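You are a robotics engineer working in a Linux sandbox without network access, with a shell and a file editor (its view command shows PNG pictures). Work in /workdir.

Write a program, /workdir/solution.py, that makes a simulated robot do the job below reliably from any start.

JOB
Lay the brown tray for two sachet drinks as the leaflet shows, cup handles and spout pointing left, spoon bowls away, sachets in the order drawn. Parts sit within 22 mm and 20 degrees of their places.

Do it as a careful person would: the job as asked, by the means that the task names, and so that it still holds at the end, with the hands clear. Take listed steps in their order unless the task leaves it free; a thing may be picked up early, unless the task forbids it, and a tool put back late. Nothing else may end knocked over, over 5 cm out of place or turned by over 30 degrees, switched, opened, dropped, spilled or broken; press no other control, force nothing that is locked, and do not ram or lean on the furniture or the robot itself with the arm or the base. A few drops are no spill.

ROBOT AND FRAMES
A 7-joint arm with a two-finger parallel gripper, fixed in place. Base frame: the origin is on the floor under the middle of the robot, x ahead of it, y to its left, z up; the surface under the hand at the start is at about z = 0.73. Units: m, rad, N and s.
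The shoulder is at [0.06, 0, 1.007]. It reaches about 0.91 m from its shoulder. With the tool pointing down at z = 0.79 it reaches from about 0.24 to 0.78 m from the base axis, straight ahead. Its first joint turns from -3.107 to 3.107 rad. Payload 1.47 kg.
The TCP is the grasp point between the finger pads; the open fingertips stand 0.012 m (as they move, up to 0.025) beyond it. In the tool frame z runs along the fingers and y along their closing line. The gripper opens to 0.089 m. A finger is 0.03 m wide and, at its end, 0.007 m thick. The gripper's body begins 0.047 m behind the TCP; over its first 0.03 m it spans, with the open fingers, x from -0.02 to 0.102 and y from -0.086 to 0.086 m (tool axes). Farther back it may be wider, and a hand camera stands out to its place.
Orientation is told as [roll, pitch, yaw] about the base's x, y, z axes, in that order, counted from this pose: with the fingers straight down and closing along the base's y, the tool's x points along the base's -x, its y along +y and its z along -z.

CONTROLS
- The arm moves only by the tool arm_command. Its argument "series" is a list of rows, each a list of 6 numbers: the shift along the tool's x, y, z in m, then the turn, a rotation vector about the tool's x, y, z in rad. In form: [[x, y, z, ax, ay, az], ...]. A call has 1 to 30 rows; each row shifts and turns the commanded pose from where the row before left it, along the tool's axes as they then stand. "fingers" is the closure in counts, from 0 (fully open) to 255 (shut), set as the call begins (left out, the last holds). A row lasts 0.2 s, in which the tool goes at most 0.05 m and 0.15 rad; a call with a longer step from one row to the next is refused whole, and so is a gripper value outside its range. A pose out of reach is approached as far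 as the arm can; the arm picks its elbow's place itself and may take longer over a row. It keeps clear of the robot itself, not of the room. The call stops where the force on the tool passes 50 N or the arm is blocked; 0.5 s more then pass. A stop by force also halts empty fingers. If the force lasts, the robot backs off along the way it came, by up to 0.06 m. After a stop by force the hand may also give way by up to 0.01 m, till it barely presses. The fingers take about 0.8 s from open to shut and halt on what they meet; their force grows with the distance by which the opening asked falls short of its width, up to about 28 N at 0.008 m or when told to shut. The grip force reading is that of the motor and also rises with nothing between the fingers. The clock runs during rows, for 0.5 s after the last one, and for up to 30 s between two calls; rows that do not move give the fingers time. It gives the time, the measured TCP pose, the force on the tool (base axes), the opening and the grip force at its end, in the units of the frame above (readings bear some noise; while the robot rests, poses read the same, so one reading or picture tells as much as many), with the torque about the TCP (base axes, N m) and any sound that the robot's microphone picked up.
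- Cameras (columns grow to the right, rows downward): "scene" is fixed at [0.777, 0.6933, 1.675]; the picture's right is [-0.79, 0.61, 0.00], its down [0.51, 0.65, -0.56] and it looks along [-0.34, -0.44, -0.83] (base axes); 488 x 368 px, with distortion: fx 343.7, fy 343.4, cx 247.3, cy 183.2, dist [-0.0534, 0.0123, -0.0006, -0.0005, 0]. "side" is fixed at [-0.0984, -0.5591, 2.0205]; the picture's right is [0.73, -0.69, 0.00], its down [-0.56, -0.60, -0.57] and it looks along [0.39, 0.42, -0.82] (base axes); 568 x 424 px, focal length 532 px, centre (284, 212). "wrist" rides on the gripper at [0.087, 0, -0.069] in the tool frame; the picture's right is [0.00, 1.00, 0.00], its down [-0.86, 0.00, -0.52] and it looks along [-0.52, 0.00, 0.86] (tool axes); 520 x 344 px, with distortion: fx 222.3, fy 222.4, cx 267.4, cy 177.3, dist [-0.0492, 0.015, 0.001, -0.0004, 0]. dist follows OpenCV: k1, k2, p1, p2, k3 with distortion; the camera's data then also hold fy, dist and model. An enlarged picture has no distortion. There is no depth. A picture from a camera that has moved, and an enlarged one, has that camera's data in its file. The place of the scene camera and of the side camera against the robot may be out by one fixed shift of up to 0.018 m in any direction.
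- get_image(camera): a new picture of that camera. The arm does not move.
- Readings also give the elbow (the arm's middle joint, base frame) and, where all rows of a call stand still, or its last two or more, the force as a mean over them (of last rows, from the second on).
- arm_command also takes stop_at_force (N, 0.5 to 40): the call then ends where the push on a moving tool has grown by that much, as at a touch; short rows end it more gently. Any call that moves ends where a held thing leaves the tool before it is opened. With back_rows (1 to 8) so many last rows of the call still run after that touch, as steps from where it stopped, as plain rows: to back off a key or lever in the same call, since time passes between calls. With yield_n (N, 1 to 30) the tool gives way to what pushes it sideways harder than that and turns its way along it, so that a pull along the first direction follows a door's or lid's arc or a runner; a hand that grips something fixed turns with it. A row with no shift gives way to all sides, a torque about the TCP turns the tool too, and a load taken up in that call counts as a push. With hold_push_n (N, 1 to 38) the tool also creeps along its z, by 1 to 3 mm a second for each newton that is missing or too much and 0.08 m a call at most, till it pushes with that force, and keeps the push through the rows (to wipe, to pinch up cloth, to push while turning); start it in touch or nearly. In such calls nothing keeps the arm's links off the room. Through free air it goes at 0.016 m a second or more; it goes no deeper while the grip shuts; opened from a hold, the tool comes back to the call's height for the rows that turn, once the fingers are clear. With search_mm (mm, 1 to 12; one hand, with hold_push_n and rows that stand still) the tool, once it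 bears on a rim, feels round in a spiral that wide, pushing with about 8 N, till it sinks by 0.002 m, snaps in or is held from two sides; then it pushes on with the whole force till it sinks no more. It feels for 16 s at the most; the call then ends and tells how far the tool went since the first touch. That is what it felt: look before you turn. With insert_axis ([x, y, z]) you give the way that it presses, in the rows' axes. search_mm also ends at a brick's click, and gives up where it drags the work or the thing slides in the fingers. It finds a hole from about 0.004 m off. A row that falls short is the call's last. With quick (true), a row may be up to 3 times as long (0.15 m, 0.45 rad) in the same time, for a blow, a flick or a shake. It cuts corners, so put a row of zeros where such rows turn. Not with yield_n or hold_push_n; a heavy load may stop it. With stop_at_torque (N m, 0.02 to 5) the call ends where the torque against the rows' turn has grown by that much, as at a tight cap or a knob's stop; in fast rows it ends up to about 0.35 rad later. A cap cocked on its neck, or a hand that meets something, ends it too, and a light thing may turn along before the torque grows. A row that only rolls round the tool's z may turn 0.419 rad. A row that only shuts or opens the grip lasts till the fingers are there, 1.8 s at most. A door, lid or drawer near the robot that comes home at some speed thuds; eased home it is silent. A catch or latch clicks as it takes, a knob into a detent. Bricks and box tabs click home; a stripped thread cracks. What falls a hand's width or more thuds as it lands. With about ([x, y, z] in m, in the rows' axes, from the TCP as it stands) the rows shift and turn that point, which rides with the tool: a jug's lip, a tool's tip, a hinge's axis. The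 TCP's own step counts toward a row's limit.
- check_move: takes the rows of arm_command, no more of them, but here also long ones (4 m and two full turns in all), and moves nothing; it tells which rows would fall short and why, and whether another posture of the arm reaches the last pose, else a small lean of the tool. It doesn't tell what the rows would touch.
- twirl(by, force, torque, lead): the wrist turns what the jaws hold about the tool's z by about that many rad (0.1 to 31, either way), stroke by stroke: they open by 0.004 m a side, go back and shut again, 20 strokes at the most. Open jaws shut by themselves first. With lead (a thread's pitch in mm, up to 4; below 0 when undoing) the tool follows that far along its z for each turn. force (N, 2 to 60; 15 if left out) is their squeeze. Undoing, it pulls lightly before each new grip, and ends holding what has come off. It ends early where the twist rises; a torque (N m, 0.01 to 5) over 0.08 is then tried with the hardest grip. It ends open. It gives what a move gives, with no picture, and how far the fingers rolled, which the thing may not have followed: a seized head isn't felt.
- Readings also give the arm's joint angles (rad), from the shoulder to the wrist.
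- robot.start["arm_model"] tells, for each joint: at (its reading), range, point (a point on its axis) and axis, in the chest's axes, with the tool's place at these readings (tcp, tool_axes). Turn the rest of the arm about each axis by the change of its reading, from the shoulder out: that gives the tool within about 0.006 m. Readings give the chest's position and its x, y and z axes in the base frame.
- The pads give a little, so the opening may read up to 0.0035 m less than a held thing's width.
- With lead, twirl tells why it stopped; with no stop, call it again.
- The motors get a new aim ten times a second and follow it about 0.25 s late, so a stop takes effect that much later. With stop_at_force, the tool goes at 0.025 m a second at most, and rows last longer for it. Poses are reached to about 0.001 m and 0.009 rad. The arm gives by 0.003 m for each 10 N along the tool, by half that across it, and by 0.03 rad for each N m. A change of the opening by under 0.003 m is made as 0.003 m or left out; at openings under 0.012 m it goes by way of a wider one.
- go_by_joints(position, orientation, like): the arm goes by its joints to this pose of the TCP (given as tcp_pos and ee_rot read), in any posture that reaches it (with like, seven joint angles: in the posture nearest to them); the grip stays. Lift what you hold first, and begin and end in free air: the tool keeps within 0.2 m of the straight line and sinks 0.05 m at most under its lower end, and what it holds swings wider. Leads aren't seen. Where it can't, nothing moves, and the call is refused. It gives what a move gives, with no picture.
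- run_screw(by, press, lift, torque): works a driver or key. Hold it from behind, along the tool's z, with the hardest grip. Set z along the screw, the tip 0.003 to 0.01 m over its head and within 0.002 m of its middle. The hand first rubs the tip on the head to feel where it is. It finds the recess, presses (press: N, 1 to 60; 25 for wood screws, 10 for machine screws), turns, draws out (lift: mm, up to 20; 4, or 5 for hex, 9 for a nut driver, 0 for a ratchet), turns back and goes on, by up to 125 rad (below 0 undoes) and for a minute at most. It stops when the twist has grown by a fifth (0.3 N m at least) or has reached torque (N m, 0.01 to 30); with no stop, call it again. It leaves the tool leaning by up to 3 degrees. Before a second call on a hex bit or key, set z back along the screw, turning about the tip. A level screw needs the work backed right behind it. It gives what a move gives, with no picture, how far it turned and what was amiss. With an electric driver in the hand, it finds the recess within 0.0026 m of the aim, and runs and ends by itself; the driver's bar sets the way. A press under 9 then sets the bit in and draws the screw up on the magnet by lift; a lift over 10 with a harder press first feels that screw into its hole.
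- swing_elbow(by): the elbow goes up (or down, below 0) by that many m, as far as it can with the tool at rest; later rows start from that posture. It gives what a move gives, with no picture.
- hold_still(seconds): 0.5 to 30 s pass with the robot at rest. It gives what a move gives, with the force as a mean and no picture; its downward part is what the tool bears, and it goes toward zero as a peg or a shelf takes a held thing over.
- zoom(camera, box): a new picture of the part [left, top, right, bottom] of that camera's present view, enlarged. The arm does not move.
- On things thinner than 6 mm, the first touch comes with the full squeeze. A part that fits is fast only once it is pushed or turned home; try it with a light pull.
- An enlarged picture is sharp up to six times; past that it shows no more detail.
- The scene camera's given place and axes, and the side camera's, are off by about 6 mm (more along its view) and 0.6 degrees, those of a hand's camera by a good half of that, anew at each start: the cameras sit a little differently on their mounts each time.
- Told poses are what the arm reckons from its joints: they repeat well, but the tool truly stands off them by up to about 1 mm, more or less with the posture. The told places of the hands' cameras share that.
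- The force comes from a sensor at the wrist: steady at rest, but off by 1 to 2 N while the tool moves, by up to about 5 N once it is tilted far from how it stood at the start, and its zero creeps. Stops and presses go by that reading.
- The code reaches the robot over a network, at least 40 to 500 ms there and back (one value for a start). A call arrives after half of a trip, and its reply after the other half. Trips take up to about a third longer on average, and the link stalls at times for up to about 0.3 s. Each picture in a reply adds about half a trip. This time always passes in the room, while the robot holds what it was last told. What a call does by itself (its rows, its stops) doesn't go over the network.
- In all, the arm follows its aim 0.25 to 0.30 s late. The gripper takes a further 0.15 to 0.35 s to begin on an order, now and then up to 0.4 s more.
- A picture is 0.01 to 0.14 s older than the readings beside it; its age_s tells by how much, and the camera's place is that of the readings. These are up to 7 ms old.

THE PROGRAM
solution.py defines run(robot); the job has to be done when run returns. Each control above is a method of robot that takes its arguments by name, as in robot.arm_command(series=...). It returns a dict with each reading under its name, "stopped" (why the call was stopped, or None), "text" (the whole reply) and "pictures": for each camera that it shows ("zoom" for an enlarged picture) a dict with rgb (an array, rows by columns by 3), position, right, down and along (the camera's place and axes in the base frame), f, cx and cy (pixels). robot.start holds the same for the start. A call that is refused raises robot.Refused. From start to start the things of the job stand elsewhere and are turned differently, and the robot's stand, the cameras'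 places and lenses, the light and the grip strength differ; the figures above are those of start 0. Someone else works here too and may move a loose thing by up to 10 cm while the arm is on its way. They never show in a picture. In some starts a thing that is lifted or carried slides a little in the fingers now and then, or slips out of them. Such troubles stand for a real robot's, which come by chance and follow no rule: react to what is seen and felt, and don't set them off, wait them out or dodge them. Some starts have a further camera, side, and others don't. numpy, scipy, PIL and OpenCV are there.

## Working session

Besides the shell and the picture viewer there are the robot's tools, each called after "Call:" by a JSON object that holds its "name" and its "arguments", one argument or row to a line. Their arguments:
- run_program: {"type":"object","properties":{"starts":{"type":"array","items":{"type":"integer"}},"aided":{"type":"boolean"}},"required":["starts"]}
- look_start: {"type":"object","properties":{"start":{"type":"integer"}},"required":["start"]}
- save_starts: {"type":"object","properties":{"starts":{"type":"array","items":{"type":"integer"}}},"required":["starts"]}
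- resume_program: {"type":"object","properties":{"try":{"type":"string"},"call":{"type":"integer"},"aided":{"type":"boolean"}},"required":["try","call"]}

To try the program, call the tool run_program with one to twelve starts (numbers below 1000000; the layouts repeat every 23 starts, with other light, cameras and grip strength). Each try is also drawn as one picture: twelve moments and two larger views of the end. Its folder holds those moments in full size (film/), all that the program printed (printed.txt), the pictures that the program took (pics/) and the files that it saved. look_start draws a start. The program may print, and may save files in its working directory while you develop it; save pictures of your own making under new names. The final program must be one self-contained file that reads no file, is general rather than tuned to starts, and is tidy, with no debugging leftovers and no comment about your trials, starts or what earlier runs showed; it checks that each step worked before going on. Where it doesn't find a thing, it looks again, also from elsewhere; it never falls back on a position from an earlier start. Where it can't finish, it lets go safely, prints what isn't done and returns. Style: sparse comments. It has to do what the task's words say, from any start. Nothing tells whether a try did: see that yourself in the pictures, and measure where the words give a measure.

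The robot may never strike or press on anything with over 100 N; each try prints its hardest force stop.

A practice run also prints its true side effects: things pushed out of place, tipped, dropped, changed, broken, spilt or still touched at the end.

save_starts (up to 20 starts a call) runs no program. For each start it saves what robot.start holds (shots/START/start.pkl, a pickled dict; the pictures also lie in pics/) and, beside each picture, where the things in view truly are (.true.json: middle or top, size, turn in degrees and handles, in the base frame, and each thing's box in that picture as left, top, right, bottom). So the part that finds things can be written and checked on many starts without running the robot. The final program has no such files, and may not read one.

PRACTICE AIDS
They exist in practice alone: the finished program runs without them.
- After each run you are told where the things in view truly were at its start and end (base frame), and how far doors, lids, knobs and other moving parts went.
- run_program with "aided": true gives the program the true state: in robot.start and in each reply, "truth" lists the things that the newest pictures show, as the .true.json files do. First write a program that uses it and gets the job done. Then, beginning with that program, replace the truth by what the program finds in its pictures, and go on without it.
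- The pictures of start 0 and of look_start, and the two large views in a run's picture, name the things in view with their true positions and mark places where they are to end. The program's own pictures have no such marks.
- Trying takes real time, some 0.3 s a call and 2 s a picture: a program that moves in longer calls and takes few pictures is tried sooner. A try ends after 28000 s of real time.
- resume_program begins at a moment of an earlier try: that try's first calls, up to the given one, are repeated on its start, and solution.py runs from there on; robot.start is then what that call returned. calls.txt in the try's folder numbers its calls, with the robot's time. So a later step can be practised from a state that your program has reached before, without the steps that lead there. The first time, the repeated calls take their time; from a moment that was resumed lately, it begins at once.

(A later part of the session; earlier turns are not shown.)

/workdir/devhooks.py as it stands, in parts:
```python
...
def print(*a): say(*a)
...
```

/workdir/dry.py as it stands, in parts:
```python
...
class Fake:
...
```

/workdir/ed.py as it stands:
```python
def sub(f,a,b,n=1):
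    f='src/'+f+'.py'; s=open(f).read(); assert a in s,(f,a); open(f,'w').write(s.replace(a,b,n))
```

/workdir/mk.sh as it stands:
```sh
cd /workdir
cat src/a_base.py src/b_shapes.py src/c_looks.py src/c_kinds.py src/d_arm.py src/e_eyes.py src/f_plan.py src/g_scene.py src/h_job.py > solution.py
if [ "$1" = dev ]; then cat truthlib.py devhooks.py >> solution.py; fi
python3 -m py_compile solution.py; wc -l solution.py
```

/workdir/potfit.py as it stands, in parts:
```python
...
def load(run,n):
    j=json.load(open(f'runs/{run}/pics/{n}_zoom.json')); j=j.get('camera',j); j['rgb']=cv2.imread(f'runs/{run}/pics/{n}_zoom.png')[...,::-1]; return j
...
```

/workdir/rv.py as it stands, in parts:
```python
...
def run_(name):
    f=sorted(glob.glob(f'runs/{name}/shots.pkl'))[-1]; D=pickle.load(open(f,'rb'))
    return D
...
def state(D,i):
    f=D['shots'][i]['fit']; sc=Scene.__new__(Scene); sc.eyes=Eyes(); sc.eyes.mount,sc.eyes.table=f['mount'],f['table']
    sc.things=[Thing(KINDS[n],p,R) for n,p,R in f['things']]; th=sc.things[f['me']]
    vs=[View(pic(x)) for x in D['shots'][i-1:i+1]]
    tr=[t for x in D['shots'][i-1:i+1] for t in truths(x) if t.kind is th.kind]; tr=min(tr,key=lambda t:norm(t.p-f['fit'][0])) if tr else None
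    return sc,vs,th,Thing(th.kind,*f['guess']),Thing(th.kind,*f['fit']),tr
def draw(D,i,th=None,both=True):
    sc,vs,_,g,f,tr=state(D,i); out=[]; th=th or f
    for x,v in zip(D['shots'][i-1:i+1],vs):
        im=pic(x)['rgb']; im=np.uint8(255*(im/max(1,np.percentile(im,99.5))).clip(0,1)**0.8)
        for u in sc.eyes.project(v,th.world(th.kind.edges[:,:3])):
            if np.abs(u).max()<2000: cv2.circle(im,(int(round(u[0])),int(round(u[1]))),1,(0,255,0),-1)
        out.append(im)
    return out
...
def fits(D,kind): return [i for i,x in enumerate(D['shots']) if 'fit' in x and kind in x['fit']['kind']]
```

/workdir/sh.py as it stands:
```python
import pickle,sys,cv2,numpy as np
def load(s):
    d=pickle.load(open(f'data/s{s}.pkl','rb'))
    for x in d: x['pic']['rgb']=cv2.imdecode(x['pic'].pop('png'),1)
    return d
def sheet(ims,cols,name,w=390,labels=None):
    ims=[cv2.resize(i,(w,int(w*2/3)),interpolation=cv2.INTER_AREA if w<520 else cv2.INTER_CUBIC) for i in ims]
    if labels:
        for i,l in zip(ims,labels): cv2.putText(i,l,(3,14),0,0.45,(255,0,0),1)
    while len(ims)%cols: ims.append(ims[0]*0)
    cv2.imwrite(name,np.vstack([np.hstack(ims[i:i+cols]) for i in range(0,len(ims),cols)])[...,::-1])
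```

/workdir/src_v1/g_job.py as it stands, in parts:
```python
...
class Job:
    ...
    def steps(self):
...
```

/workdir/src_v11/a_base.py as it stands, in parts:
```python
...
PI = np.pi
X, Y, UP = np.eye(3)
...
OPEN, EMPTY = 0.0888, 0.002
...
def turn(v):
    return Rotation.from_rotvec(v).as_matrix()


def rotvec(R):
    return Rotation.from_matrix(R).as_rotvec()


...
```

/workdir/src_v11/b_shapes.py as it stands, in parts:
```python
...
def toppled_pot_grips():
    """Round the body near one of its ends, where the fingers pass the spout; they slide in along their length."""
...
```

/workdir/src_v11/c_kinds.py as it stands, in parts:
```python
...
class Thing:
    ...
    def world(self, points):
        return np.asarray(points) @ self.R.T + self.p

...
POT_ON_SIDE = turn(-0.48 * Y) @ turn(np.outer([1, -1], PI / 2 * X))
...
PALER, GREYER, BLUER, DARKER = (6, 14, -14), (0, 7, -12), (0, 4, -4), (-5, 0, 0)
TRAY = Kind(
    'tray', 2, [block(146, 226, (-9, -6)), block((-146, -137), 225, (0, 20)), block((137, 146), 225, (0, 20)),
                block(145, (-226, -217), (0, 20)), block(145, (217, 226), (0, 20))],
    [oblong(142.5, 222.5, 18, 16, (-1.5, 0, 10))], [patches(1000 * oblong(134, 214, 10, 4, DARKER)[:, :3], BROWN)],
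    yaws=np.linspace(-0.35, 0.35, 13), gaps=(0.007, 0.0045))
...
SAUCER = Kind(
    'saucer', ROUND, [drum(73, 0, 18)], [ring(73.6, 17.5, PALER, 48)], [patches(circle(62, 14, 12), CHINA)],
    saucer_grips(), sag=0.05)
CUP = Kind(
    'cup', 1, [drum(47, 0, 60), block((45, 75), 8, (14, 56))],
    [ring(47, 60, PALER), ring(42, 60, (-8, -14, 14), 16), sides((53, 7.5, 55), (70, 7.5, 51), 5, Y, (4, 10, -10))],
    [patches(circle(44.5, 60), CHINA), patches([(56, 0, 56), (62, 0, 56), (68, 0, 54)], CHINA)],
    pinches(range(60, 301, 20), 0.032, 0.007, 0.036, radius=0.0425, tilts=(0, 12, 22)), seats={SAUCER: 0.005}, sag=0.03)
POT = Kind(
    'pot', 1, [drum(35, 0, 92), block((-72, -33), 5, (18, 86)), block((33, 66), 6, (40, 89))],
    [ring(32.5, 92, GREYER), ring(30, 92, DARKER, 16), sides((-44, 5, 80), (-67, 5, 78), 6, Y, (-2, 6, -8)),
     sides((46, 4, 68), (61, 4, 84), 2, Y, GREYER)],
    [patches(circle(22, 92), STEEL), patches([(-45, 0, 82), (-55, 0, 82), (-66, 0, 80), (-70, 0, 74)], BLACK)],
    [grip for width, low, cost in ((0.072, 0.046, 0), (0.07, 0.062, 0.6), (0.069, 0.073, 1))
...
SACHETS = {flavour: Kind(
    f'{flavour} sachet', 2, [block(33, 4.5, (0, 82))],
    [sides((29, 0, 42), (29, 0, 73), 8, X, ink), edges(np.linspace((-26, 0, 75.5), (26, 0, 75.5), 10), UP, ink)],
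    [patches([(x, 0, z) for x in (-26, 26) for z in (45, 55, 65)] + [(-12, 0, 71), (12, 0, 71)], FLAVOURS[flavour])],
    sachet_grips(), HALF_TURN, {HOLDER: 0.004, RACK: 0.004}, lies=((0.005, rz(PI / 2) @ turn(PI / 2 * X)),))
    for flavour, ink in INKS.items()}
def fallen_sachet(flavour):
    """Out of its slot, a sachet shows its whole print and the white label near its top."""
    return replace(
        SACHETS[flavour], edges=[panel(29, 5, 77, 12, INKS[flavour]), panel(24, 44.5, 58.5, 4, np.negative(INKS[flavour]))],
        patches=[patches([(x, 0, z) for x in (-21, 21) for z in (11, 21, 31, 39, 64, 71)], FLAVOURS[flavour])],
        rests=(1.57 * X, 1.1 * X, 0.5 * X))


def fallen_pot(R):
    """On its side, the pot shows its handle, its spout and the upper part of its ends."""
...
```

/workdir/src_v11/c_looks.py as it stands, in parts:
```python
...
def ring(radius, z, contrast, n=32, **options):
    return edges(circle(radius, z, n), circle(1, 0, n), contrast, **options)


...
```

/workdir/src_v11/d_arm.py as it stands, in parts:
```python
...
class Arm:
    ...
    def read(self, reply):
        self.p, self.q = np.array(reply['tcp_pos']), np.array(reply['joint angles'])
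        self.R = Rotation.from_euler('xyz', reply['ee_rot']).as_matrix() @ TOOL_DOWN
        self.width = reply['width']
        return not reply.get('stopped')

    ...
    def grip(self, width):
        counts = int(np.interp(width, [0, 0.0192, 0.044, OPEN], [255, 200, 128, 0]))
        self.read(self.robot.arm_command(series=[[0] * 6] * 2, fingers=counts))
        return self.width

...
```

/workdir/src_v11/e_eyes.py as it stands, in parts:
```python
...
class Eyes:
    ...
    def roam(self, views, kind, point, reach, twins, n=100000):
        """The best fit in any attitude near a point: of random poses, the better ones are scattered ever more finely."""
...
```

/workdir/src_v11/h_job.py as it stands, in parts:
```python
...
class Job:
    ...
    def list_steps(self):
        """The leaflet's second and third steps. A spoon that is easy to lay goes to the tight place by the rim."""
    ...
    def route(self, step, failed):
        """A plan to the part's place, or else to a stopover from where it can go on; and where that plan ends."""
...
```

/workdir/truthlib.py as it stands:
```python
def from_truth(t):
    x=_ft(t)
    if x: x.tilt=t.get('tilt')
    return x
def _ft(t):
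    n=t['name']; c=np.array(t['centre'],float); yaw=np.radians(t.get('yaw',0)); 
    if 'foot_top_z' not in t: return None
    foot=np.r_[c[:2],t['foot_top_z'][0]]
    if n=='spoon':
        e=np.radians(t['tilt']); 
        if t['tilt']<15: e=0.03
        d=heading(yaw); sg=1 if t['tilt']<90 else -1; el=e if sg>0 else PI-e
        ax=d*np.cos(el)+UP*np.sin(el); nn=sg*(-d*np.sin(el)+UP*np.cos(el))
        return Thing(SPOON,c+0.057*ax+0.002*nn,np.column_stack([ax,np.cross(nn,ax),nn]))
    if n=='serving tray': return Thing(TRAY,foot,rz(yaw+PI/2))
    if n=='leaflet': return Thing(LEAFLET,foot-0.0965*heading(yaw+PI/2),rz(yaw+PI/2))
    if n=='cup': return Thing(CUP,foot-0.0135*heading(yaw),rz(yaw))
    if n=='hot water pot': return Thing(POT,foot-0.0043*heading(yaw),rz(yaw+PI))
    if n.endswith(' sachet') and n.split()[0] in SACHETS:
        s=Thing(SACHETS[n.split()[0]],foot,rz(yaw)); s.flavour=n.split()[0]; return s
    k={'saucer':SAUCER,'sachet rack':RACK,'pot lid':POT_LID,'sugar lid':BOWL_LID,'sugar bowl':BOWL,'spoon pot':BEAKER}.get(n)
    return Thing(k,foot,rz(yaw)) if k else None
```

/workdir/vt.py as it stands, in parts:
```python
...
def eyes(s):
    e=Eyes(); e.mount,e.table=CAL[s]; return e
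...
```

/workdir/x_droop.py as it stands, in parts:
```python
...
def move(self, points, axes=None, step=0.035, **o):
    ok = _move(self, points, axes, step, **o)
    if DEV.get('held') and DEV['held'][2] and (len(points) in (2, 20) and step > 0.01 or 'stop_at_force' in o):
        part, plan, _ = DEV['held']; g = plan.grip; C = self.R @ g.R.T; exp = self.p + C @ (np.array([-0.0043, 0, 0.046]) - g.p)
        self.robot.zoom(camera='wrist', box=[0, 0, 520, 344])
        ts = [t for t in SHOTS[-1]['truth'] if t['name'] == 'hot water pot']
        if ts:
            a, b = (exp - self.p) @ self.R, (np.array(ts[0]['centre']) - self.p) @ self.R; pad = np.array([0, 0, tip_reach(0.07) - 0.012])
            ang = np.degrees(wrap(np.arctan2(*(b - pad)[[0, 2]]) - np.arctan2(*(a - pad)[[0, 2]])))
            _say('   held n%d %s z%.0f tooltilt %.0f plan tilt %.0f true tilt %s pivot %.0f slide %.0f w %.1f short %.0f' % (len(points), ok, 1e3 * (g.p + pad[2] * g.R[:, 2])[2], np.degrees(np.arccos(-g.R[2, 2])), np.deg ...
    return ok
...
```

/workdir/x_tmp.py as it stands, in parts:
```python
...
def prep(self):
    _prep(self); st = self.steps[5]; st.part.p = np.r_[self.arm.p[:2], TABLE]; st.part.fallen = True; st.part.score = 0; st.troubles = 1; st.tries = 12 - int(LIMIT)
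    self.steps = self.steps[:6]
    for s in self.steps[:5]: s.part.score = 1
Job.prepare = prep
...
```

```bash
cd /workdir && ls runs/076_start838 runs/076_start838/pics | head -40; cat vp.py; cat devhooks.py | head -90; cat tpot.py | head -40; cat rv.py | head -30
```

```text
runs/076_start838:
calls.txt
film
film.png
log.txt
pics
printed.txt
shots.pkl
solution.py

runs/076_start838/pics:
000_scene.json
000_scene.png
000_side.json
000_side.png
000_wrist.json
000_wrist.png
003_zoom.json
003_zoom.png
005_zoom.json
005_zoom.png
008_zoom.json
008_zoom.png
011_zoom.json
011_zoom.png
013_zoom.json
013_zoom.png
016_zoom.json
016_zoom.png
018_zoom.json
018_zoom.png
020_zoom.json
020_zoom.png
023_zoom.json
023_zoom.png
026_zoom.json
026_zoom.png
028_zoom.json
028_zoom.png
030_zoom.json
import sys,glob,cv2,numpy as np
from sh import *
run=sys.argv[1]; lo,hi=int(sys.argv[2]),int(sys.argv[3]); ims=[]
for f in sorted(glob.glob(f'runs/{run}/pics/*_zoom.png')):
    n=int(f.split('/')[-1].split('_')[0])
    if lo<=n<=hi:
        im=cv2.imread(f)[...,::-1]; im=np.uint8(255*(im/max(1,np.percentile(im,99.5))).clip(0,1)**0.8).copy()
        cv2.putText(im,str(n),(5,25),0,0.9,(255,0,0),2); ims.append(im)
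sheet(ims[:16],4,'pics/m1.png',320)


import pickle, time
np.set_printoptions(precision=1, suppress=True, linewidth=170)
LOG, SHOTS, DEV = [], [], dict(t=0, truth=[], tag='', calls=0)
def log(*a): LOG.append('%4.0f #%d ' % (DEV['t'], DEV['calls']) + ' '.join(map(str, a)))
def say(*a): log(*a); _print(*a)
_print = print
def print(*a): say(*a)
class Spy:
    def __init__(s, r):
        s.r = r; s.start = dict(r.start); s.Refused = r.Refused
        if 'wrist' not in s.start.get('pictures', {}): s.start['pictures'] = r.get_image(camera='wrist')['pictures']
    def __getattr__(s, name):
        def call(**k):
            try: o = getattr(s.r, name)(**k)
            except s.Refused as e: say('   REFUSED', name, str(e)[:200]); raise
            DEV['t'] = o.get('t', DEV['t']); DEV['calls'] += 1
            if name == 'zoom':
                pic = dict(o['pictures']['zoom']); pic['jpg'] = cv2.imencode('.jpg', pic.pop('rgb')[..., ::-1], [1, 97, cv2.IMWRITE_JPEG_SAMPLING_FACTOR, cv2.IMWRITE_JPEG_SAMPLING_FACTOR_444])[1]
                DEV['truth'] = [x for x in (from_truth(t) for t in o.get('truth', []) if 'centre' in t) if x]
                a = DEV['job'].arm
                SHOTS.append(dict(tag=DEV['tag'], pic=pic, truth=o.get('truth', []), p=a.p, R=a.R, call=DEV['calls']))
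            if o.get('sound'): say('   sound', DEV['tag'], o['sound'])
            if o.get('stopped'): log('      stopped', o['stopped'][:90], 'w %.1f' % (o['width'] * 1e3))
            return o
        return call
def err(f):
    ts = [t for t in DEV['truth'] if t.kind is f.kind]
    if not ts: return 0, ''
    t = min(ts, key=lambda t: norm(t.p - f.p)); a = 0 if f.kind.turns == ROUND else np.degrees(wrap(f.yaw - t.yaw, 2 * PI / f.kind.turns))
    return max(norm(f.p - t.p) * 1e3 / (2 if f.kind is SPOON else 1), abs(a) / 2), 'err %s yaw %.0f truetilt %s' % ((f.p - t.p) * 1e3, a, t.tilt)
_fit = Scene.fit
def fit(self, views, thing, guess):
    t0 = time.process_time(); f = _fit(self, views, thing, guess); e, txt = err(f)
    SHOTS[-1]['fit'] = dict(kind=thing.kind.name, guess=(guess.p, guess.R), fit=(f.p, f.R, f.score), things=[(t.kind.name, t.p, t.R) for t in self.things], me=self.things.index(thing), mount=self.eyes.mount.copy(), table=self.eyes.table)
    (say if f.score < 0.2 or (e > 6 and len(SHOTS) > 8 and not thing.fallen) else log)('  fit[%d]' % (len(SHOTS) - 1), thing.kind.name, '%.2f' % f.score, 'at', f.p * 1e3, 'moved', (f.p - guess.p) * 1e3, 'yaw %.0f tilt %.0f' % (np.degrees(f.yaw), np.degrees(np.arccos(min(1, f.R[2, 2])))), txt, 'cpu %.1f' % (time.process_time() - t0))
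    return f
Scene.fit = fit
_cal = Eyes.calibrate
def cal(self, views, lid):
    ok = _cal(self, views, lid); log('calib', ok, len(views), self.mount * 1e3, err(lid)[1]); return ok
Eyes.calibrate = cal
_sweep = Scene.sweep
def sweep(self, shift=0.0):
    (say if shift else log)('SWEEP', shift, DEV['tag']); return _sweep(self, shift)
Scene.sweep = sweep
_lay = Job.lay
def lay(self, step):
    DEV['tag'] = step.name; log('LAY', step.name); _lay(self, step); g = self.goal(step)
    (log if self.sits(step) else say)('   stop' if step.part.fallen else '   end', step.name, (step.part.p - g.p) * 1e3, 'yaw %.0f tilt %.0f' % (np.degrees(wrap(step.part.yaw - g.yaw)), np.degrees(np.arccos(min(1, step.part.R[2, 2])))), self.sits(step))
Job.lay = lay
_plan = make_plan
def make_plan(arm, part, goal, things, failed):
    DEV.setdefault('plans', []).append(dict(q=arm.q, things=[(t.kind.name, t.p, t.R) for t in things], me=things.index(part), goal=(goal.p, goal.R), call=DEV['calls']))
    t0 = time.process_time(); p = _plan(arm, part, goal, things, failed)
    if not p: log('   no plan', goal.p * 1e3, 'cpu %.1f' % (time.process_time() - t0)); return p
    log('   plan[%d] tilt %.0f open %.0f cost %.1f skew %s h %.2f cpu %.1f' % (len(DEV['plans']) - 1, np.degrees(np.arccos(min(1, -p.R[2, 2]))), p.grip.opening * 1e3, p.grip.cost, p.grip.skew, p.carry[0][0, 2], time.process_time() - t0)); DEV['plan'] = p
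    return p
_grip = Arm.grip
def grip(self, width):
    before = self.width; w = _grip(self, width)
    if width == 0: log('   shut %.1f' % (w * 1e3))
    elif 'plan' in DEV and norm(self.p - DEV['plan'].lower[0][-1]) < 0.04: log('   set', (self.p - DEV['plan'].lower[0][-1]) * 1e3, 'w %.1f' % (before * 1e3))
    return w
Arm.grip = grip
_init = Job.__init__
def init(self, robot): _init(self, robot); DEV['job'] = self
Job.__init__ = init
_run = run
def run(robot):
    t0 = time.time()
    try: _run(Spy(robot))
    finally:
        say('t %.0f calls %d pics %d cpu %.0f real %.0f' % (DEV['t'], DEV['calls'], len(SHOTS), time.process_time(), time.time() - t0))
        open('log.txt', 'w').write('\n'.join(LOG) + '\n'); st = {k: v for k, v in robot.start.items() if k != 'pictures'}
        pickle.dump(dict(shots=SHOTS, plans=DEV.get('plans'), start=st), open('shots.pkl', 'wb'))
exec(open('dry.py').read().split("if __name__=='__main__':\n  for k")[0])
D=pickle.load(open(f'runs/{sys.argv[1]}/shots.pkl','rb')); pl=D['plans'][int(sys.argv[2])]
arm=Arm(Fake(D['start'])); arm.q=pl['q']; things=[Thing(KINDS[n],p,R,1.0) for n,p,R in pl['things']]; part=things[pl['me']]
print(part.p,part.R)
for closing in (30,45,60,120,135,150):
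  for tilt in (42,52,70,90,105,120,135):
    low=0.062 if tilt<60 else 0.008
    for g in pinches([closing],OPEN,0.069,low,tilts=(tilt,)):
        R=part.R@g.R
        if R[2,2]>-0.3: continue
        p=part.world(g.p); q,ok=arm.model.inverse(p[None],R[None]); b=posed(hand(OPEN),p[None],R[None])
        print(closing,tilt,'lean %.0f'%np.degrees(np.arccos(-R[2,2])),'ik',ok[0],'table %.0f'%(clearance(b,[])[0]*1e3),'self %.0f'%(clearance(b,[part],part)[0]*1e3),'others %.0f'%(arm.room(q,hand(OPEN),[t for t in things if t is not part])[0]*1e3))
exec(open('vt.py').read())
import warnings; warnings.simplefilter('ignore')
KINDS={k.name:k for k in (TRAY,LEAFLET,BEAKER,HOLDER,SPOON,SAUCER,CUP,POT,POT_LID,BOWL,BOWL_LID,RACK,*SACHETS.values())}
def run_(name):
    f=sorted(glob.glob(f'runs/{name}/shots.pkl'))[-1]; D=pickle.load(open(f,'rb'))
    return D
def pic(x):
    p=dict(x['pic']); p['rgb']=cv2.imdecode(p.pop('jpg'),1)[...,::-1].copy(); return p
def state(D,i):
    f=D['shots'][i]['fit']; sc=Scene.__new__(Scene); sc.eyes=Eyes(); sc.eyes.mount,sc.eyes.table=f['mount'],f['table']
    sc.things=[Thing(KINDS[n],p,R) for n,p,R in f['things']]; th=sc.things[f['me']]
    vs=[View(pic(x)) for x in D['shots'][i-1:i+1]]
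    tr=[t for x in D['shots'][i-1:i+1] for t in truths(x) if t.kind is th.kind]; tr=min(tr,key=lambda t:norm(t.p-f['fit'][0])) if tr else None
    return sc,vs,th,Thing(th.kind,*f['guess']),Thing(th.kind,*f['fit']),tr
def draw(D,i,th=None,both=True):
    sc,vs,_,g,f,tr=state(D,i); out=[]; th=th or f
    for x,v in zip(D['shots'][i-1:i+1],vs):
        im=pic(x)['rgb']; im=np.uint8(255*(im/max(1,np.percentile(im,99.5))).clip(0,1)**0.8)
        for u in sc.eyes.project(v,th.world(th.kind.edges[:,:3])):
            if np.abs(u).max()<2000: cv2.circle(im,(int(round(u[0])),int(round(u[1]))),1,(0,255,0),-1)
        out.append(im)
    return out
def show(items,cols=2,w=520,name='pics/m1.png'):
    ims=[]
    for n,i in items: ims+=draw(run_(n),i)
    sheet(ims,cols,name,w)
def fits(D,kind): return [i for i,x in enumerate(D['shots']) if 'fit' in x and kind in x['fit']['kind']]
```

```bash
cd /workdir && grep -n -A22 TOPPLE runs/076_start838/log.txt | cut -c1-200; cat > t_prop.py <<'E'
exec(open('rv.py').read())
D=run_('076_start838'); ids=[i for i in fits(D,'pot') if i>55]; print(ids)
ims=[]
for i in ids[:3]: ims+=draw(D,i)
sheet(ims,2,'pics/m1.png',520)
E
OMP_NUM_THREADS=1 python3 t_prop.py; head -20 vt.py
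```

```text
29: 261 #132 TOPPLE[55] (array([581., 139., 781.]), 57, -88.0)
30- 261 #132 LAY pot
31- 266 #136   fit[57] tray 0.75 at [421.   -8.1 730. ] moved [-0.1  0.8  0. ] yaw 0 tilt 0  cpu 0.2
32- 271 #140   fit[59] pot 0.14 at [608.3 165.5 757.2] moved [-19.9  -1.5  27.2] yaw 95 tilt 52 err [-6.1  9.3  3.1] truetilt 57 yaw -88.0 cpu 15.5
33- 291 #144   fit[61] pot 0.12 at [604.7 178.1 735.2] moved [-23.4  11.2   5.2] yaw 107 tilt 71 err [ -9.    8.7 -34. ] truetilt 57 yaw -88.0 cpu 15.4
34- 291 #144 SWEEP 0.1 pot
35- 358 #158   fit[68] pot 0.17 at [624.7 132.3 790.7] moved [ 13.1 -35.6 -25.9] yaw 81 tilt 86 err [-2.5 -6.4  9.5] truetilt 57 yaw -88.0 cpu 12.8
36- 375 #162   fit[70] pot 0.14 at [ 665.2 -335.5  753.4] moved [109.9 -21.8 -17.2] yaw -121 tilt 113 err [  44.7 -462.4  -48.2] truetilt 57 yaw -88.0 cpu 14.8
37- 395 #166   fit[72] pot 0.15 at [ 562.6 -334.9  724. ] moved [-57.5  33.5   3.9] yaw -75 tilt 96 err [  26.3 -466.2  -65.4] truetilt 57 yaw -88.0 cpu 15.3
38- 395 #166 SWEEP -0.1 pot
39- 460 #180   fit[79] pot 0.18 at [ 561.1 -538.4  793.5] moved [ -20.6 -154.5    6.5] yaw 139 tilt 57 err [   9.8 -652.    37.2] truetilt 57 yaw -88.0 cpu 14.1
40- 478 #184   fit[81] pot 0.21 at [603.5 178.9 745.9] moved [ 26.   -2.8 -39. ] yaw 108 tilt 84 err [-18.7  19.  -33.6] truetilt 57 yaw -88.0 cpu 15.1
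41- 498 #188   fit[83] pot 0.14 at [612.8 100.1 831.4] moved [  9.3 -78.8  85.4] yaw 34 tilt 82 err [-1.6 -7.2 53.7] truetilt 57 yaw -88.0 cpu 17.2
42- 521 #192   fit[85] pot 0.17 at [ 595.4 -371.6  719.5] moved [ 53.1 -58.9 -67.7] yaw -125 tilt 28 err [  24.9 -487.2  -23. ] truetilt 57 yaw -88.0 cpu 15.5
43- 521 #192   pot: the pot is nowhere to be seen
44- 521 #192 RESULT False 1
45- 521 #192 The tray is laid.
46- 521 #192 t 521 calls 192 pics 86 cpu 256 real 532
[59, 61, 68, 70, 72, 79, 81, 83, 85]
import sys,os,time,glob
from sh import *
for f in ('a_base','b_shapes','c_looks','c_kinds','d_arm','e_eyes','f_plan','g_scene'): exec(open(f'src/{f}.py').read())
exec(open('truthlib.py').read())
np.set_printoptions(precision=2,suppress=True,linewidth=190)
ALL=[100,101,103,104,106,108,109,110,113]
def truths(x): return [t for t in (from_truth(t) for t in x['truth'] if 'centre' in t) if t and abs(t.p[1])<0.75]
def tablecol(e,d):
    g=np.array([[x,y,TABLE] for x in np.arange(0.3,0.8,0.01) for y in np.arange(-0.5,0.5,0.01) if abs(y)>0.25])
    e.table=np.zeros(3,np.float32)
    e.table=np.nanmedian(np.vstack([e.sample(View(x['pic']),g[None])[0] for x in d[:5]]),axis=0)
CAL=pickle.load(open('data/cal.pkl','rb'))
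def eyes(s):
    e=Eyes(); e.mount,e.table=CAL[s]; return e
def ontray(t,ts):
    tr=[x for x in ts if x.kind is TRAY]
    return bool(tr) and (np.abs(tr[0].local(t.p))[:2]<[0.145,0.225]).all()
def rect(e,x,P):
    v=View(x['pic']); p,R=e.camera(v); q=(P-p)@R; uv=(q[...,:2]/q[...,2:]*v.f+v.centre).astype(np.float32)
    return cv2.remap(x['pic']['rgb'],uv,None,cv2.INTER_CUBIC)
```

View /workdir/pics/m1.png

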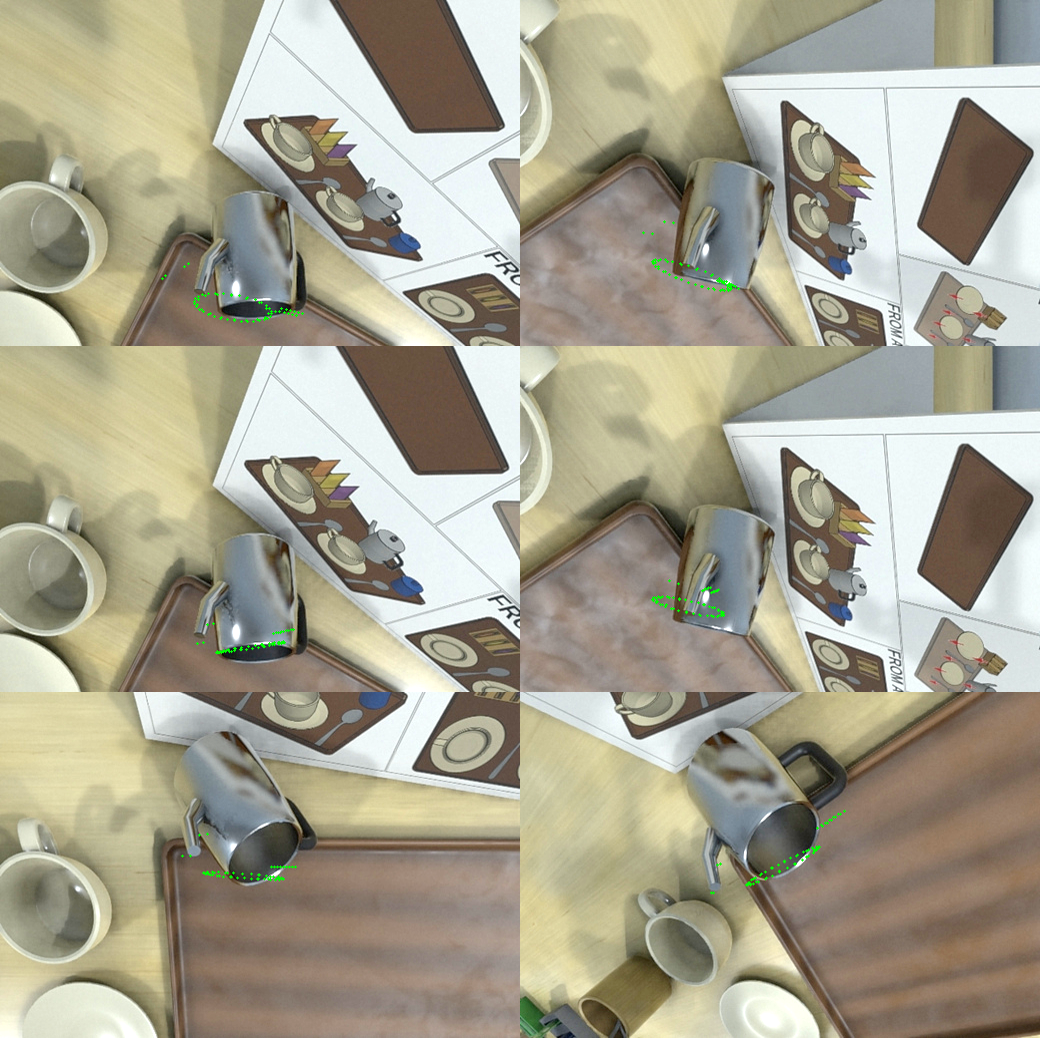

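```bash
cd /workdir && cat > t_prop.py <<'E'
exec(open('rv.py').read())
D=run_('076_start838'); ids=[59,61,68,81,83]
print([t for t in D['shots'][59]['truth'] if t['name']=='hot water pot'])
def raised(R,a): return turn(a*np.cross(R[:,2],UP))@R
G={'side+rest':[replace(fallen_pot(R),rests=(rotvec(R),rotvec(raised(R,0.55)))) for R in POT_ON_SIDE],
   'own':[fallen_pot(raised(R,0.55)) for R in POT_ON_SIDE],
   'pot':[replace(POT,edges=[POT.edges],patches=[POT.patches],rests=tuple(rotvec(raised(R,0.55)) for R in POT_ON_SIDE))]}
ims=[]
for i in ids:
    sc,vs,th,g,f,tr=state(D,i)
    for n,gs in G.items():
        fs=[sc.eyes.roam(vs,k,g.p,0.12,[]) for k in gs]; b=max(fs,key=lambda t:t.score)
        print(i,n,'%.2f'%b.score,(b.world([-0.0043,0,0.046])*1e3).round(),'tilt %.0f'%np.degrees(np.arccos(b.R[2,2])),'x',b.R[:,0],'z',b.R[:,2],flush=True)
        if n!='pot' and i in(59,68,81): ims+=draw(D,i,b)
sheet(ims,4,'pics/m1.png',390)
E
OMP_NUM_THREADS=1 python3 t_prop.py
```

```text
[{'name': 'hot water pot', 'centre': [0.581, 0.139, 0.781], 'size': [0.138, 0.074, 0.092], 'yaw': -88.0, 'tilt': 57, 'foot_top_z': [0.693, 0.87]}]
59 side+rest 0.22 [575. 149. 786.] tilt 53 x [-0.1   0.93  0.36] z [-0.73 -0.31  0.6 ]
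59 own 0.28 [579. 137. 781.] tilt 56 x [-0.01  0.78  0.62] z [-0.7  -0.44  0.56]
59 pot 0.16 [580. 137. 768.] tilt 27 x [-0.16  0.96  0.24] z [-0.36 -0.28  0.89]
61 side+rest 0.22 [575. 149. 784.] tilt 52 x [-0.08  0.94  0.34] z [-0.73 -0.29  0.62]
61 own 0.29 [579. 138. 780.] tilt 57 x [-0.01  0.78  0.63] z [-0.72 -0.44  0.54]
61 pot 0.16 [553. 166. 769.] tilt 46 x [0.4  0.7  0.59] z [ 0.2  -0.69  0.7 ]
68 side+rest 0.32 [578. 137. 788.] tilt 58 x [-0.06  0.78  0.63] z [-0.69 -0.49  0.54]
68 own 0.38 [580. 137. 786.] tilt 58 x [-0.03  0.78  0.63] z [-0.71 -0.46  0.54]
68 pot 0.20 [572. 146. 776.] tilt 44 x [0.04 0.75 0.66] z [-0.35 -0.61  0.72]
81 side+rest 0.38 [578. 139. 785.] tilt 57 x [-0.08  0.78  0.62] z [-0.68 -0.5   0.55]
81 own 0.42 [580. 138. 787.] tilt 58 x [-0.04  0.77  0.64] z [-0.7  -0.48  0.53]
81 pot 0.22 [534. 154. 768.] tilt 48 x [-0.03  0.8   0.6 ] z [ 0.57 -0.48  0.66]
83 side+rest 0.22 [579. 132. 835.] tilt 81 x [0.55 0.36 0.75] z [-0.68  0.72  0.15]
83 own 0.23 [579. 132. 836.] tilt 81 x [0.55 0.35 0.76] z [-0.68  0.72  0.16]
83 pot 0.21 [580. 139. 776.] tilt 49 x [0.04 0.8  0.6 ] z [-0.59 -0.46  0.66]
```

View /workdir/pics/m1.png

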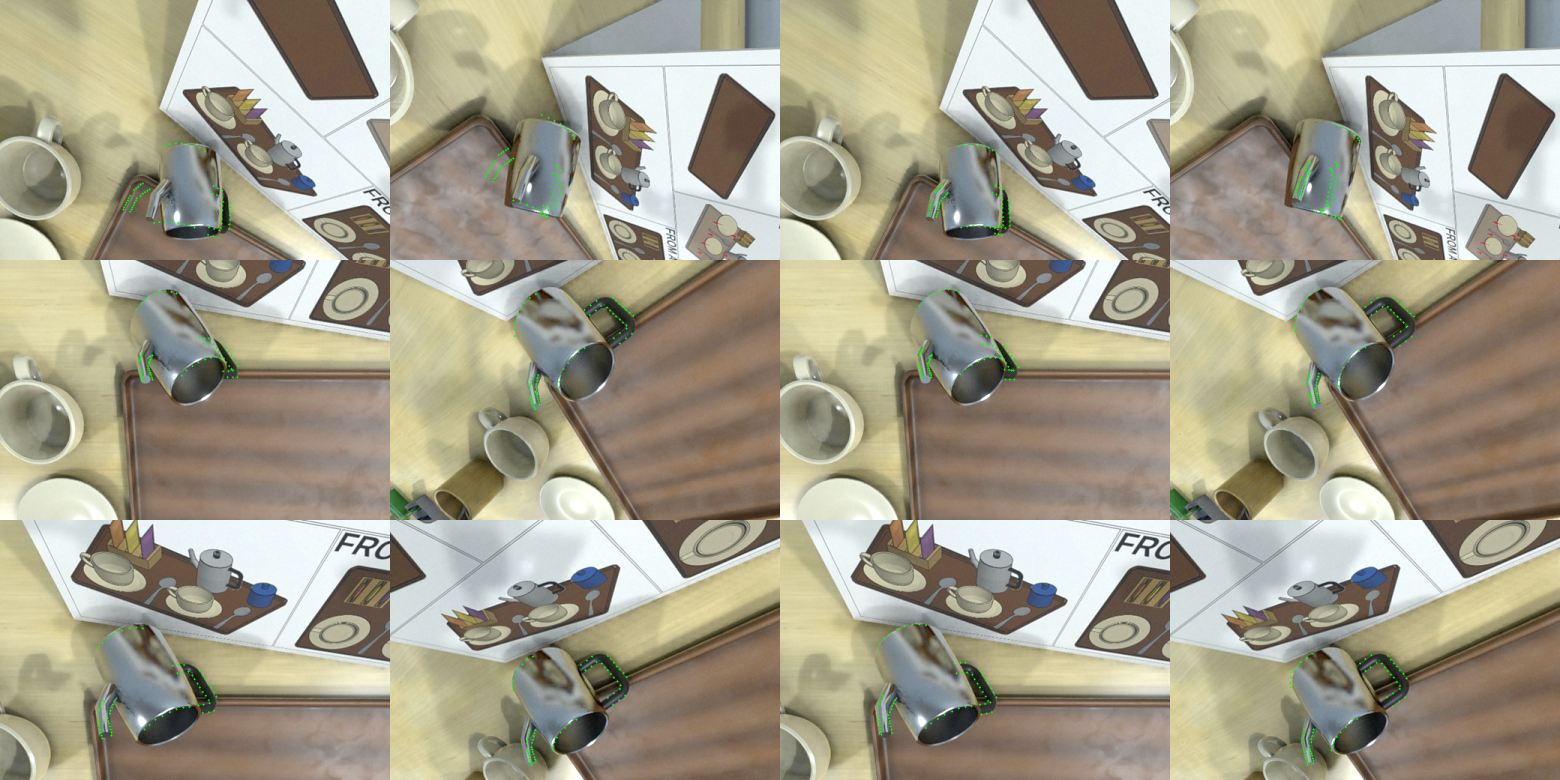

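```bash
cd /workdir && cat > t_prop.py <<'E'
exec(open('rv.py').read())
D=run_('076_start838'); ids=[59,61,68,81]
PR=turn(-0.68*Y)@turn(np.outer([1,-1],0.8*X))
def mouth(k,e): return replace(k,edges=[k.edges,*e],patches=[k.patches])
G={'own':[fallen_pot(R) for R in PR],
   'dark':[mouth(fallen_pot(R),[ring(30,92,DARKER,16)]) for R in PR],
   'both':[mouth(fallen_pot(R),[ring(32.5,92,GREYER,12),ring(30,92,DARKER,16)]) for R in PR]}
for i in ids:
    sc,vs,th,g,f,tr=state(D,i)
    for n,gs in G.items():
        fs=[sc.eyes.roam(vs,k,g.p,0.12,[]) for k in gs]; b=max(fs,key=lambda t:t.score)
        print(i,n,'%.2f'%b.score,(b.world([-0.0043,0,0.046])*1e3).round(),'tilt %.0f'%np.degrees(np.arccos(b.R[2,2])),'x',b.R[:,0],'z',b.R[:,2],flush=True)
pickle.dump((b.p,b.R),open('data/prop.pkl','wb'))
E
OMP_NUM_THREADS=1 python3 t_prop.py; head -40 dry.py
```

```text
59 own 0.27 [578. 137. 779.] tilt 56 x [-0.01  0.79  0.61] z [-0.69 -0.45  0.57]
59 dark 0.25 [580. 138. 780.] tilt 59 x [-0.05  0.77  0.64] z [-0.71 -0.47  0.52]
59 both 0.22 [581. 138. 780.] tilt 59 x [-0.04  0.77  0.64] z [-0.72 -0.47  0.52]
61 own 0.24 [568. 128. 748.] tilt 70 x [0.04 0.58 0.81] z [-0.83 -0.44  0.35]
61 dark 0.26 [580. 139. 781.] tilt 58 x [-0.05  0.77  0.64] z [-0.71 -0.48  0.52]
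61 both 0.23 [580. 139. 781.] tilt 58 x [-0.05  0.77  0.64] z [-0.7  -0.48  0.53]
68 own 0.30 [578. 139. 781.] tilt 57 x [-0.06  0.8   0.59] z [-0.71 -0.45  0.54]
68 dark 0.32 [581. 139. 780.] tilt 57 x [-0.03  0.77  0.64] z [-0.7  -0.47  0.54]
68 both 0.26 [580. 140. 779.] tilt 58 x [-0.06  0.8   0.6 ] z [-0.71 -0.45  0.54]
81 own 0.41 [579. 139. 781.] tilt 58 x [-0.04  0.78  0.62] z [-0.71 -0.46  0.53]
81 dark 0.39 [580. 140. 780.] tilt 58 x [-0.03  0.77  0.63] z [-0.71 -0.46  0.53]
81 both 0.36 [579. 140. 780.] tilt 58 x [-0.03  0.78  0.63] z [-0.71 -0.46  0.53]
exec(open('rv.py').read()); exec(open('src/h_job.py').read())
import re
class Fake:
    def __init__(s,st): s.start=st
def lay_states():
    out={}
    for d in sorted(glob.glob('runs/01[89]*')+glob.glob('runs/02[123]*')):
        s=int(re.search(r'start(\d+)',d)[1])
        if s%23 in out or not os.path.exists(d+'/shots.pkl'): continue
        D=pickle.load(open(d+'/shots.pkl','rb'))
        if D['plans']: out[s%23]=(s,D['start'],D['plans'][0])
    return out
if not os.path.exists('data/lay.pkl'): pickle.dump(lay_states(),open('data/lay.pkl','wb'))
LAY=pickle.load(open('data/lay.pkl','rb'))
def job_of(k):
    s,st,pl=LAY[k]; job=Job.__new__(Job); job.arm=Arm(Fake(st)); sc=job.scene=Scene.__new__(Scene); sc.arm=job.arm
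    sc.things=[Thing(KINDS[n],p.copy(),R.copy(),1.0) for n,p,R in pl['things']]; sc.read_leaflet=lambda:('orange','lemon','berry')
    job.steps=job.list_steps(); return job
if __name__=='__main__':
  for k in (map(int,sys.argv[1:]) if sys.argv[1:] else sorted(LAY)):
    job=job_of(k); out=[]; t0=time.time()
    for step in job.steps[:14 if os.environ.get("ALL") else 7]:
        goal=job.goal(step); part=step.part
        try:
            p=make_plan(job.arm,part,goal,job.scene.things,[])
            if not p: raise Trouble
            job.arm.q=p.posture
            gap2=clearance(posed(hand(p.grip.release),*p.lower),[t for t in job.scene.things if t is not part]).min()
            out.append(f"{step.name[:1]}{part.kind.name[:3]}:c{p.grip.cost:.1f},g{gap2*1e3:.0f},h{(p.carry[0][0,2]-TABLE)*100:.0f}")
        except Trouble as e: out.append(f'**{step.name}**')
        part.p,part.R=goal.p,goal.R
    print(k,'%.0fs'%(time.time()-t0),' '.join(out),flush=True)
```

```bash
cd /workdir && python3 - <<'E'
from ed import sub
sub('c_kinds',"POT_ON_SIDE = turn(-0.48 * Y) @ turn(np.outer([1, -1], PI / 2 * X))\n","POT_ON_SIDE = turn(-0.48 * Y) @ turn(np.outer([1, -1], PI / 2 * X))\nPOT_ON_RIM = turn(-0.68 * Y) @ turn(np.outer([1, -1], 0.8 * X))\n")
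sub('c_kinds',"FALLEN = {POT: [POT, *map(fallen_pot, POT_ON_SIDE)], **{kind: [fallen_sachet(flavour)] for flavour, kind in SACHETS.items()}}","FALLEN = {POT: [POT, *map(fallen_pot, [*POT_ON_SIDE, *POT_ON_RIM])],\n          **{kind: [fallen_sachet(flavour)] for flavour, kind in SACHETS.items()}}")
sub('f_plan',"    grips = toppled_pot_grips() if kind is POT and part.R[2, 2] < 0.5 else kind.grips\n","    grips = kind.grips + toppled_pot_grips() if kind is POT and part.R[2, 2] < TOPPLED else kind.grips\n")
sub('g_scene',"part.R[2, 2] < 0.5:","part.R[2, 2] < TOPPLED:")
sub('a_base',"OPEN, EMPTY = 0.0888, 0.002\n","OPEN, EMPTY = 0.0888, 0.002\nTOPPLED = np.cos(0.7)\n")
E
cat > t_prop2.py <<'E'
exec(open('dry.py').read().split("if __name__=='__main__':\n  for k")[0])
D=run_('076_start838'); sc,vs,th,g,f,tr=state(D,81)
job=Job.__new__(Job); job.arm=Arm(Fake(D['start'])); job.scene=sc; sc.arm=job.arm; sc.read_leaflet=lambda:('orange','lemon','berry'); job.steps=job.list_steps()
job.spots=[t.p+0.005*UP*(t.kind is TRAY) for t in sc.things if t.kind in(TRAY,SAUCER,CUP)]
th.p,th.R=pickle.load(open('data/prop.pkl','rb')); th.fallen=True
t0=time.time(); p,g=job.route(job.steps[5],[]); print(time.time()-t0,g.fallen,g.R[2,2],'grip',p.grip.p,p.grip.R[:,2],p.grip.cost,'tool z',p.R[:,2],p.carry[0][0])
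E
OMP_NUM_THREADS=1 python3 t_prop2.py
```

```text
1.7423100471496582 False 1.0000000000000002 grip [0.   0.   0.06] [ 0.  0. -1.] 0.0 tool z [ 0.71  0.46 -0.53] [0.57 0.14 0.84]
```

```bash
cd /workdir && cp src_v11/f_plan.py src_v11/g_scene.py src_v11/a_base.py src/ && diff -r src src_v11; grep -n "" runs/076_start838/calls.txt | sed -n '130,136p' | cut -c1-160; (cat x_pot.py; echo "LIMIT=6") > x_tmp.py; EXTRA=x_tmp.py python3 mkr.py 076_start838 59; sed -i 's/self.steps = self.steps\[:6\]/self.steps = self.steps[5:6]/; s/for s in self.steps\[:5\]: s.part.score = 1/pass/' solution.py; python3 -m py_compile solution.py
```

```text
diff -r src/c_kinds.py src_v11/c_kinds.py
69d68
< POT_ON_RIM = turn(-0.68 * Y) @ turn(np.outer([1, -1], 0.8 * X))
169,170c168
< FALLEN = {POT: [POT, *map(fallen_pot, [*POT_ON_SIDE, *POT_ON_RIM])],
<           **{kind: [fallen_sachet(flavour)] for flavour, kind in SACHETS.items()}}
---
> FALLEN = {POT: [POT, *map(fallen_pot, POT_ON_SIDE)], **{kind: [fallen_sachet(flavour)] for flavour, kind in SACHETS.items()}}
130:130 257.6 s arm_command
131:131 261.3 s go_by_joints
132:132 261.7 s zoom
133:133 263.7 s go_by_joints
134:134 264.0 s zoom
135:135 266.2 s go_by_joints
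136:136 266.5 s zoom
1391 solution.py
```

Call:
{"name": "resume_program", "arguments": {
  "try": "076_start838",
  "call": 132,
  "aided": true
}}

```text
start 838: the program ran to its end; ended at 875 s after 126 calls; force stops 0; side effects: none; picture: runs/078_start838/film.png
truly, at the start (base frame, m): serving tray middle [0.42, -0.01, 0.74], turned -90.0 degrees; saucer middle [0.355, 0.307, 0.739], turned -92.0 degrees; cup middle [0.518, 0.31, 0.76], turned 5.0 degrees; spoon middle [0.462, 0.46, 0.809], turned -150.0 degrees; saucer middle [0.294, -0.358, 0.739], turned -89.0 degrees; cup middle [0.479, -0.314, 0.76], turned 25.0 degrees; spoon middle [0.461, 0.48, 0.809], turned 147.0 degrees; sachet rack middle [0.444, -0.475, 0.746], turned 8.0 degrees; orange sachet middle [0.646, -0.325, 0.775], turned -90.0 degrees; lemon sachet middle [0.582, -0.325, 0.775], turned -90.0 degrees; berry sachet middle [0.614, -0.325, 0.775], turned -90.0 degrees; hot water pot middle [0.699, 0.327, 0.776], turned 34.0 degrees; pot lid middle [0.281, 0.503, 0.743], turned 77.0 degrees; sugar bowl middle [0.558, -0.522, 0.757], turned -164.0 degrees; sugar lid middle [0.617, -0.431, 0.743], turned -78.0 degrees; leaflet middle [0.71, 0.003, 0.863], turned -98.0 degrees
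truly, at the end (base frame, m): serving tray middle [0.42, -0.01, 0.74], turned -90.0 degrees; saucer middle [0.355, 0.307, 0.739], turned -92.0 degrees; cup middle [0.518, 0.31, 0.76], turned 5.0 degrees; spoon middle [0.462, 0.46, 0.809], turned -150.0 degrees; saucer middle [0.294, -0.358, 0.739], turned -89.0 degrees; cup middle [0.479, -0.314, 0.76], turned 25.0 degrees; spoon middle [0.461, 0.48, 0.809], turned 147.0 degrees; sachet rack middle [0.444, -0.475, 0.746], turned 8.0 degrees; orange sachet middle [0.646, -0.325, 0.775], turned -90.0 degrees; lemon sachet middle [0.582, -0.325, 0.775], turned -90.0 degrees; berry sachet middle [0.614, -0.325, 0.775], turned -90.0 degrees; hot water pot middle [0.508, -0.06, 0.781], turned -90.0 degrees; pot lid middle [0.281, 0.503, 0.743], turned 77.0 degrees; sugar bowl middle [0.558, -0.522, 0.757], turned -164.0 degrees; sugar lid middle [0.617, -0.431, 0.743], turned -78.0 degrees; leaflet middle [0.712, 0.002, 0.863], turned -98.0 degrees
SWEEP 0.1 pot
  fit[20] pot 0.14 at [ 801.8 -595.4  866.4] moved [169.9 -68.4  58.6] yaw 111 tilt 108  cpu 20.5
  fit[22] pot 0.16 at [ 582.6 -332.7  706.9] moved [ -10.9  -85.3 -132.3] yaw -92 tilt 82  cpu 22.9
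SWEEP -0.1 pot
  fit[35] pot 0.14 at [ 640.4 -243.2  810.4] moved [98.3 69.4 23.8] yaw 113 tilt 56  cpu 18.8
  fit[37] pot 0.17 at [ 590.  -379.1  736.1] moved [  14.8 -137.3  -80.2] yaw -123 tilt 63  cpu 19.1
pot: it has been moved
SWEEP 0.1 pot
The tray is laid.
t 874 calls 125 pics 54 cpu 540 real 651
```

```bash
cd /workdir && python3 - <<'E'
from ed import sub
sub('c_kinds','"""On its side, the pot shows its handle, its spout and the upper part of its ends."""','"""Toppled, the pot shows its handle, its spout and the upper part of its ends."""')
E
sh mk.sh && awk 'length > 130' solution.py && diff cand_v11.py solution.py; python3 -m pyflakes solution.py 2>/dev/null
```

```text
1292 solution.py
406a407
> POT_ON_RIM = turn(-0.68 * Y) @ turn(np.outer([1, -1], 0.8 * X))
494c495
<     """On its side, the pot shows its handle, its spout and the upper part of its ends."""
---
>     """Toppled, the pot shows its handle, its spout and the upper part of its ends."""
506c507,508
< FALLEN = {POT: [POT, *map(fallen_pot, POT_ON_SIDE)], **{kind: [fallen_sachet(flavour)] for flavour, kind in SACHETS.items()}}
---
> FALLEN = {POT: [POT, *map(fallen_pot, [*POT_ON_SIDE, *POT_ON_RIM])],
>           **{kind: [fallen_sachet(flavour)] for flavour, kind in SACHETS.items()}}
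```

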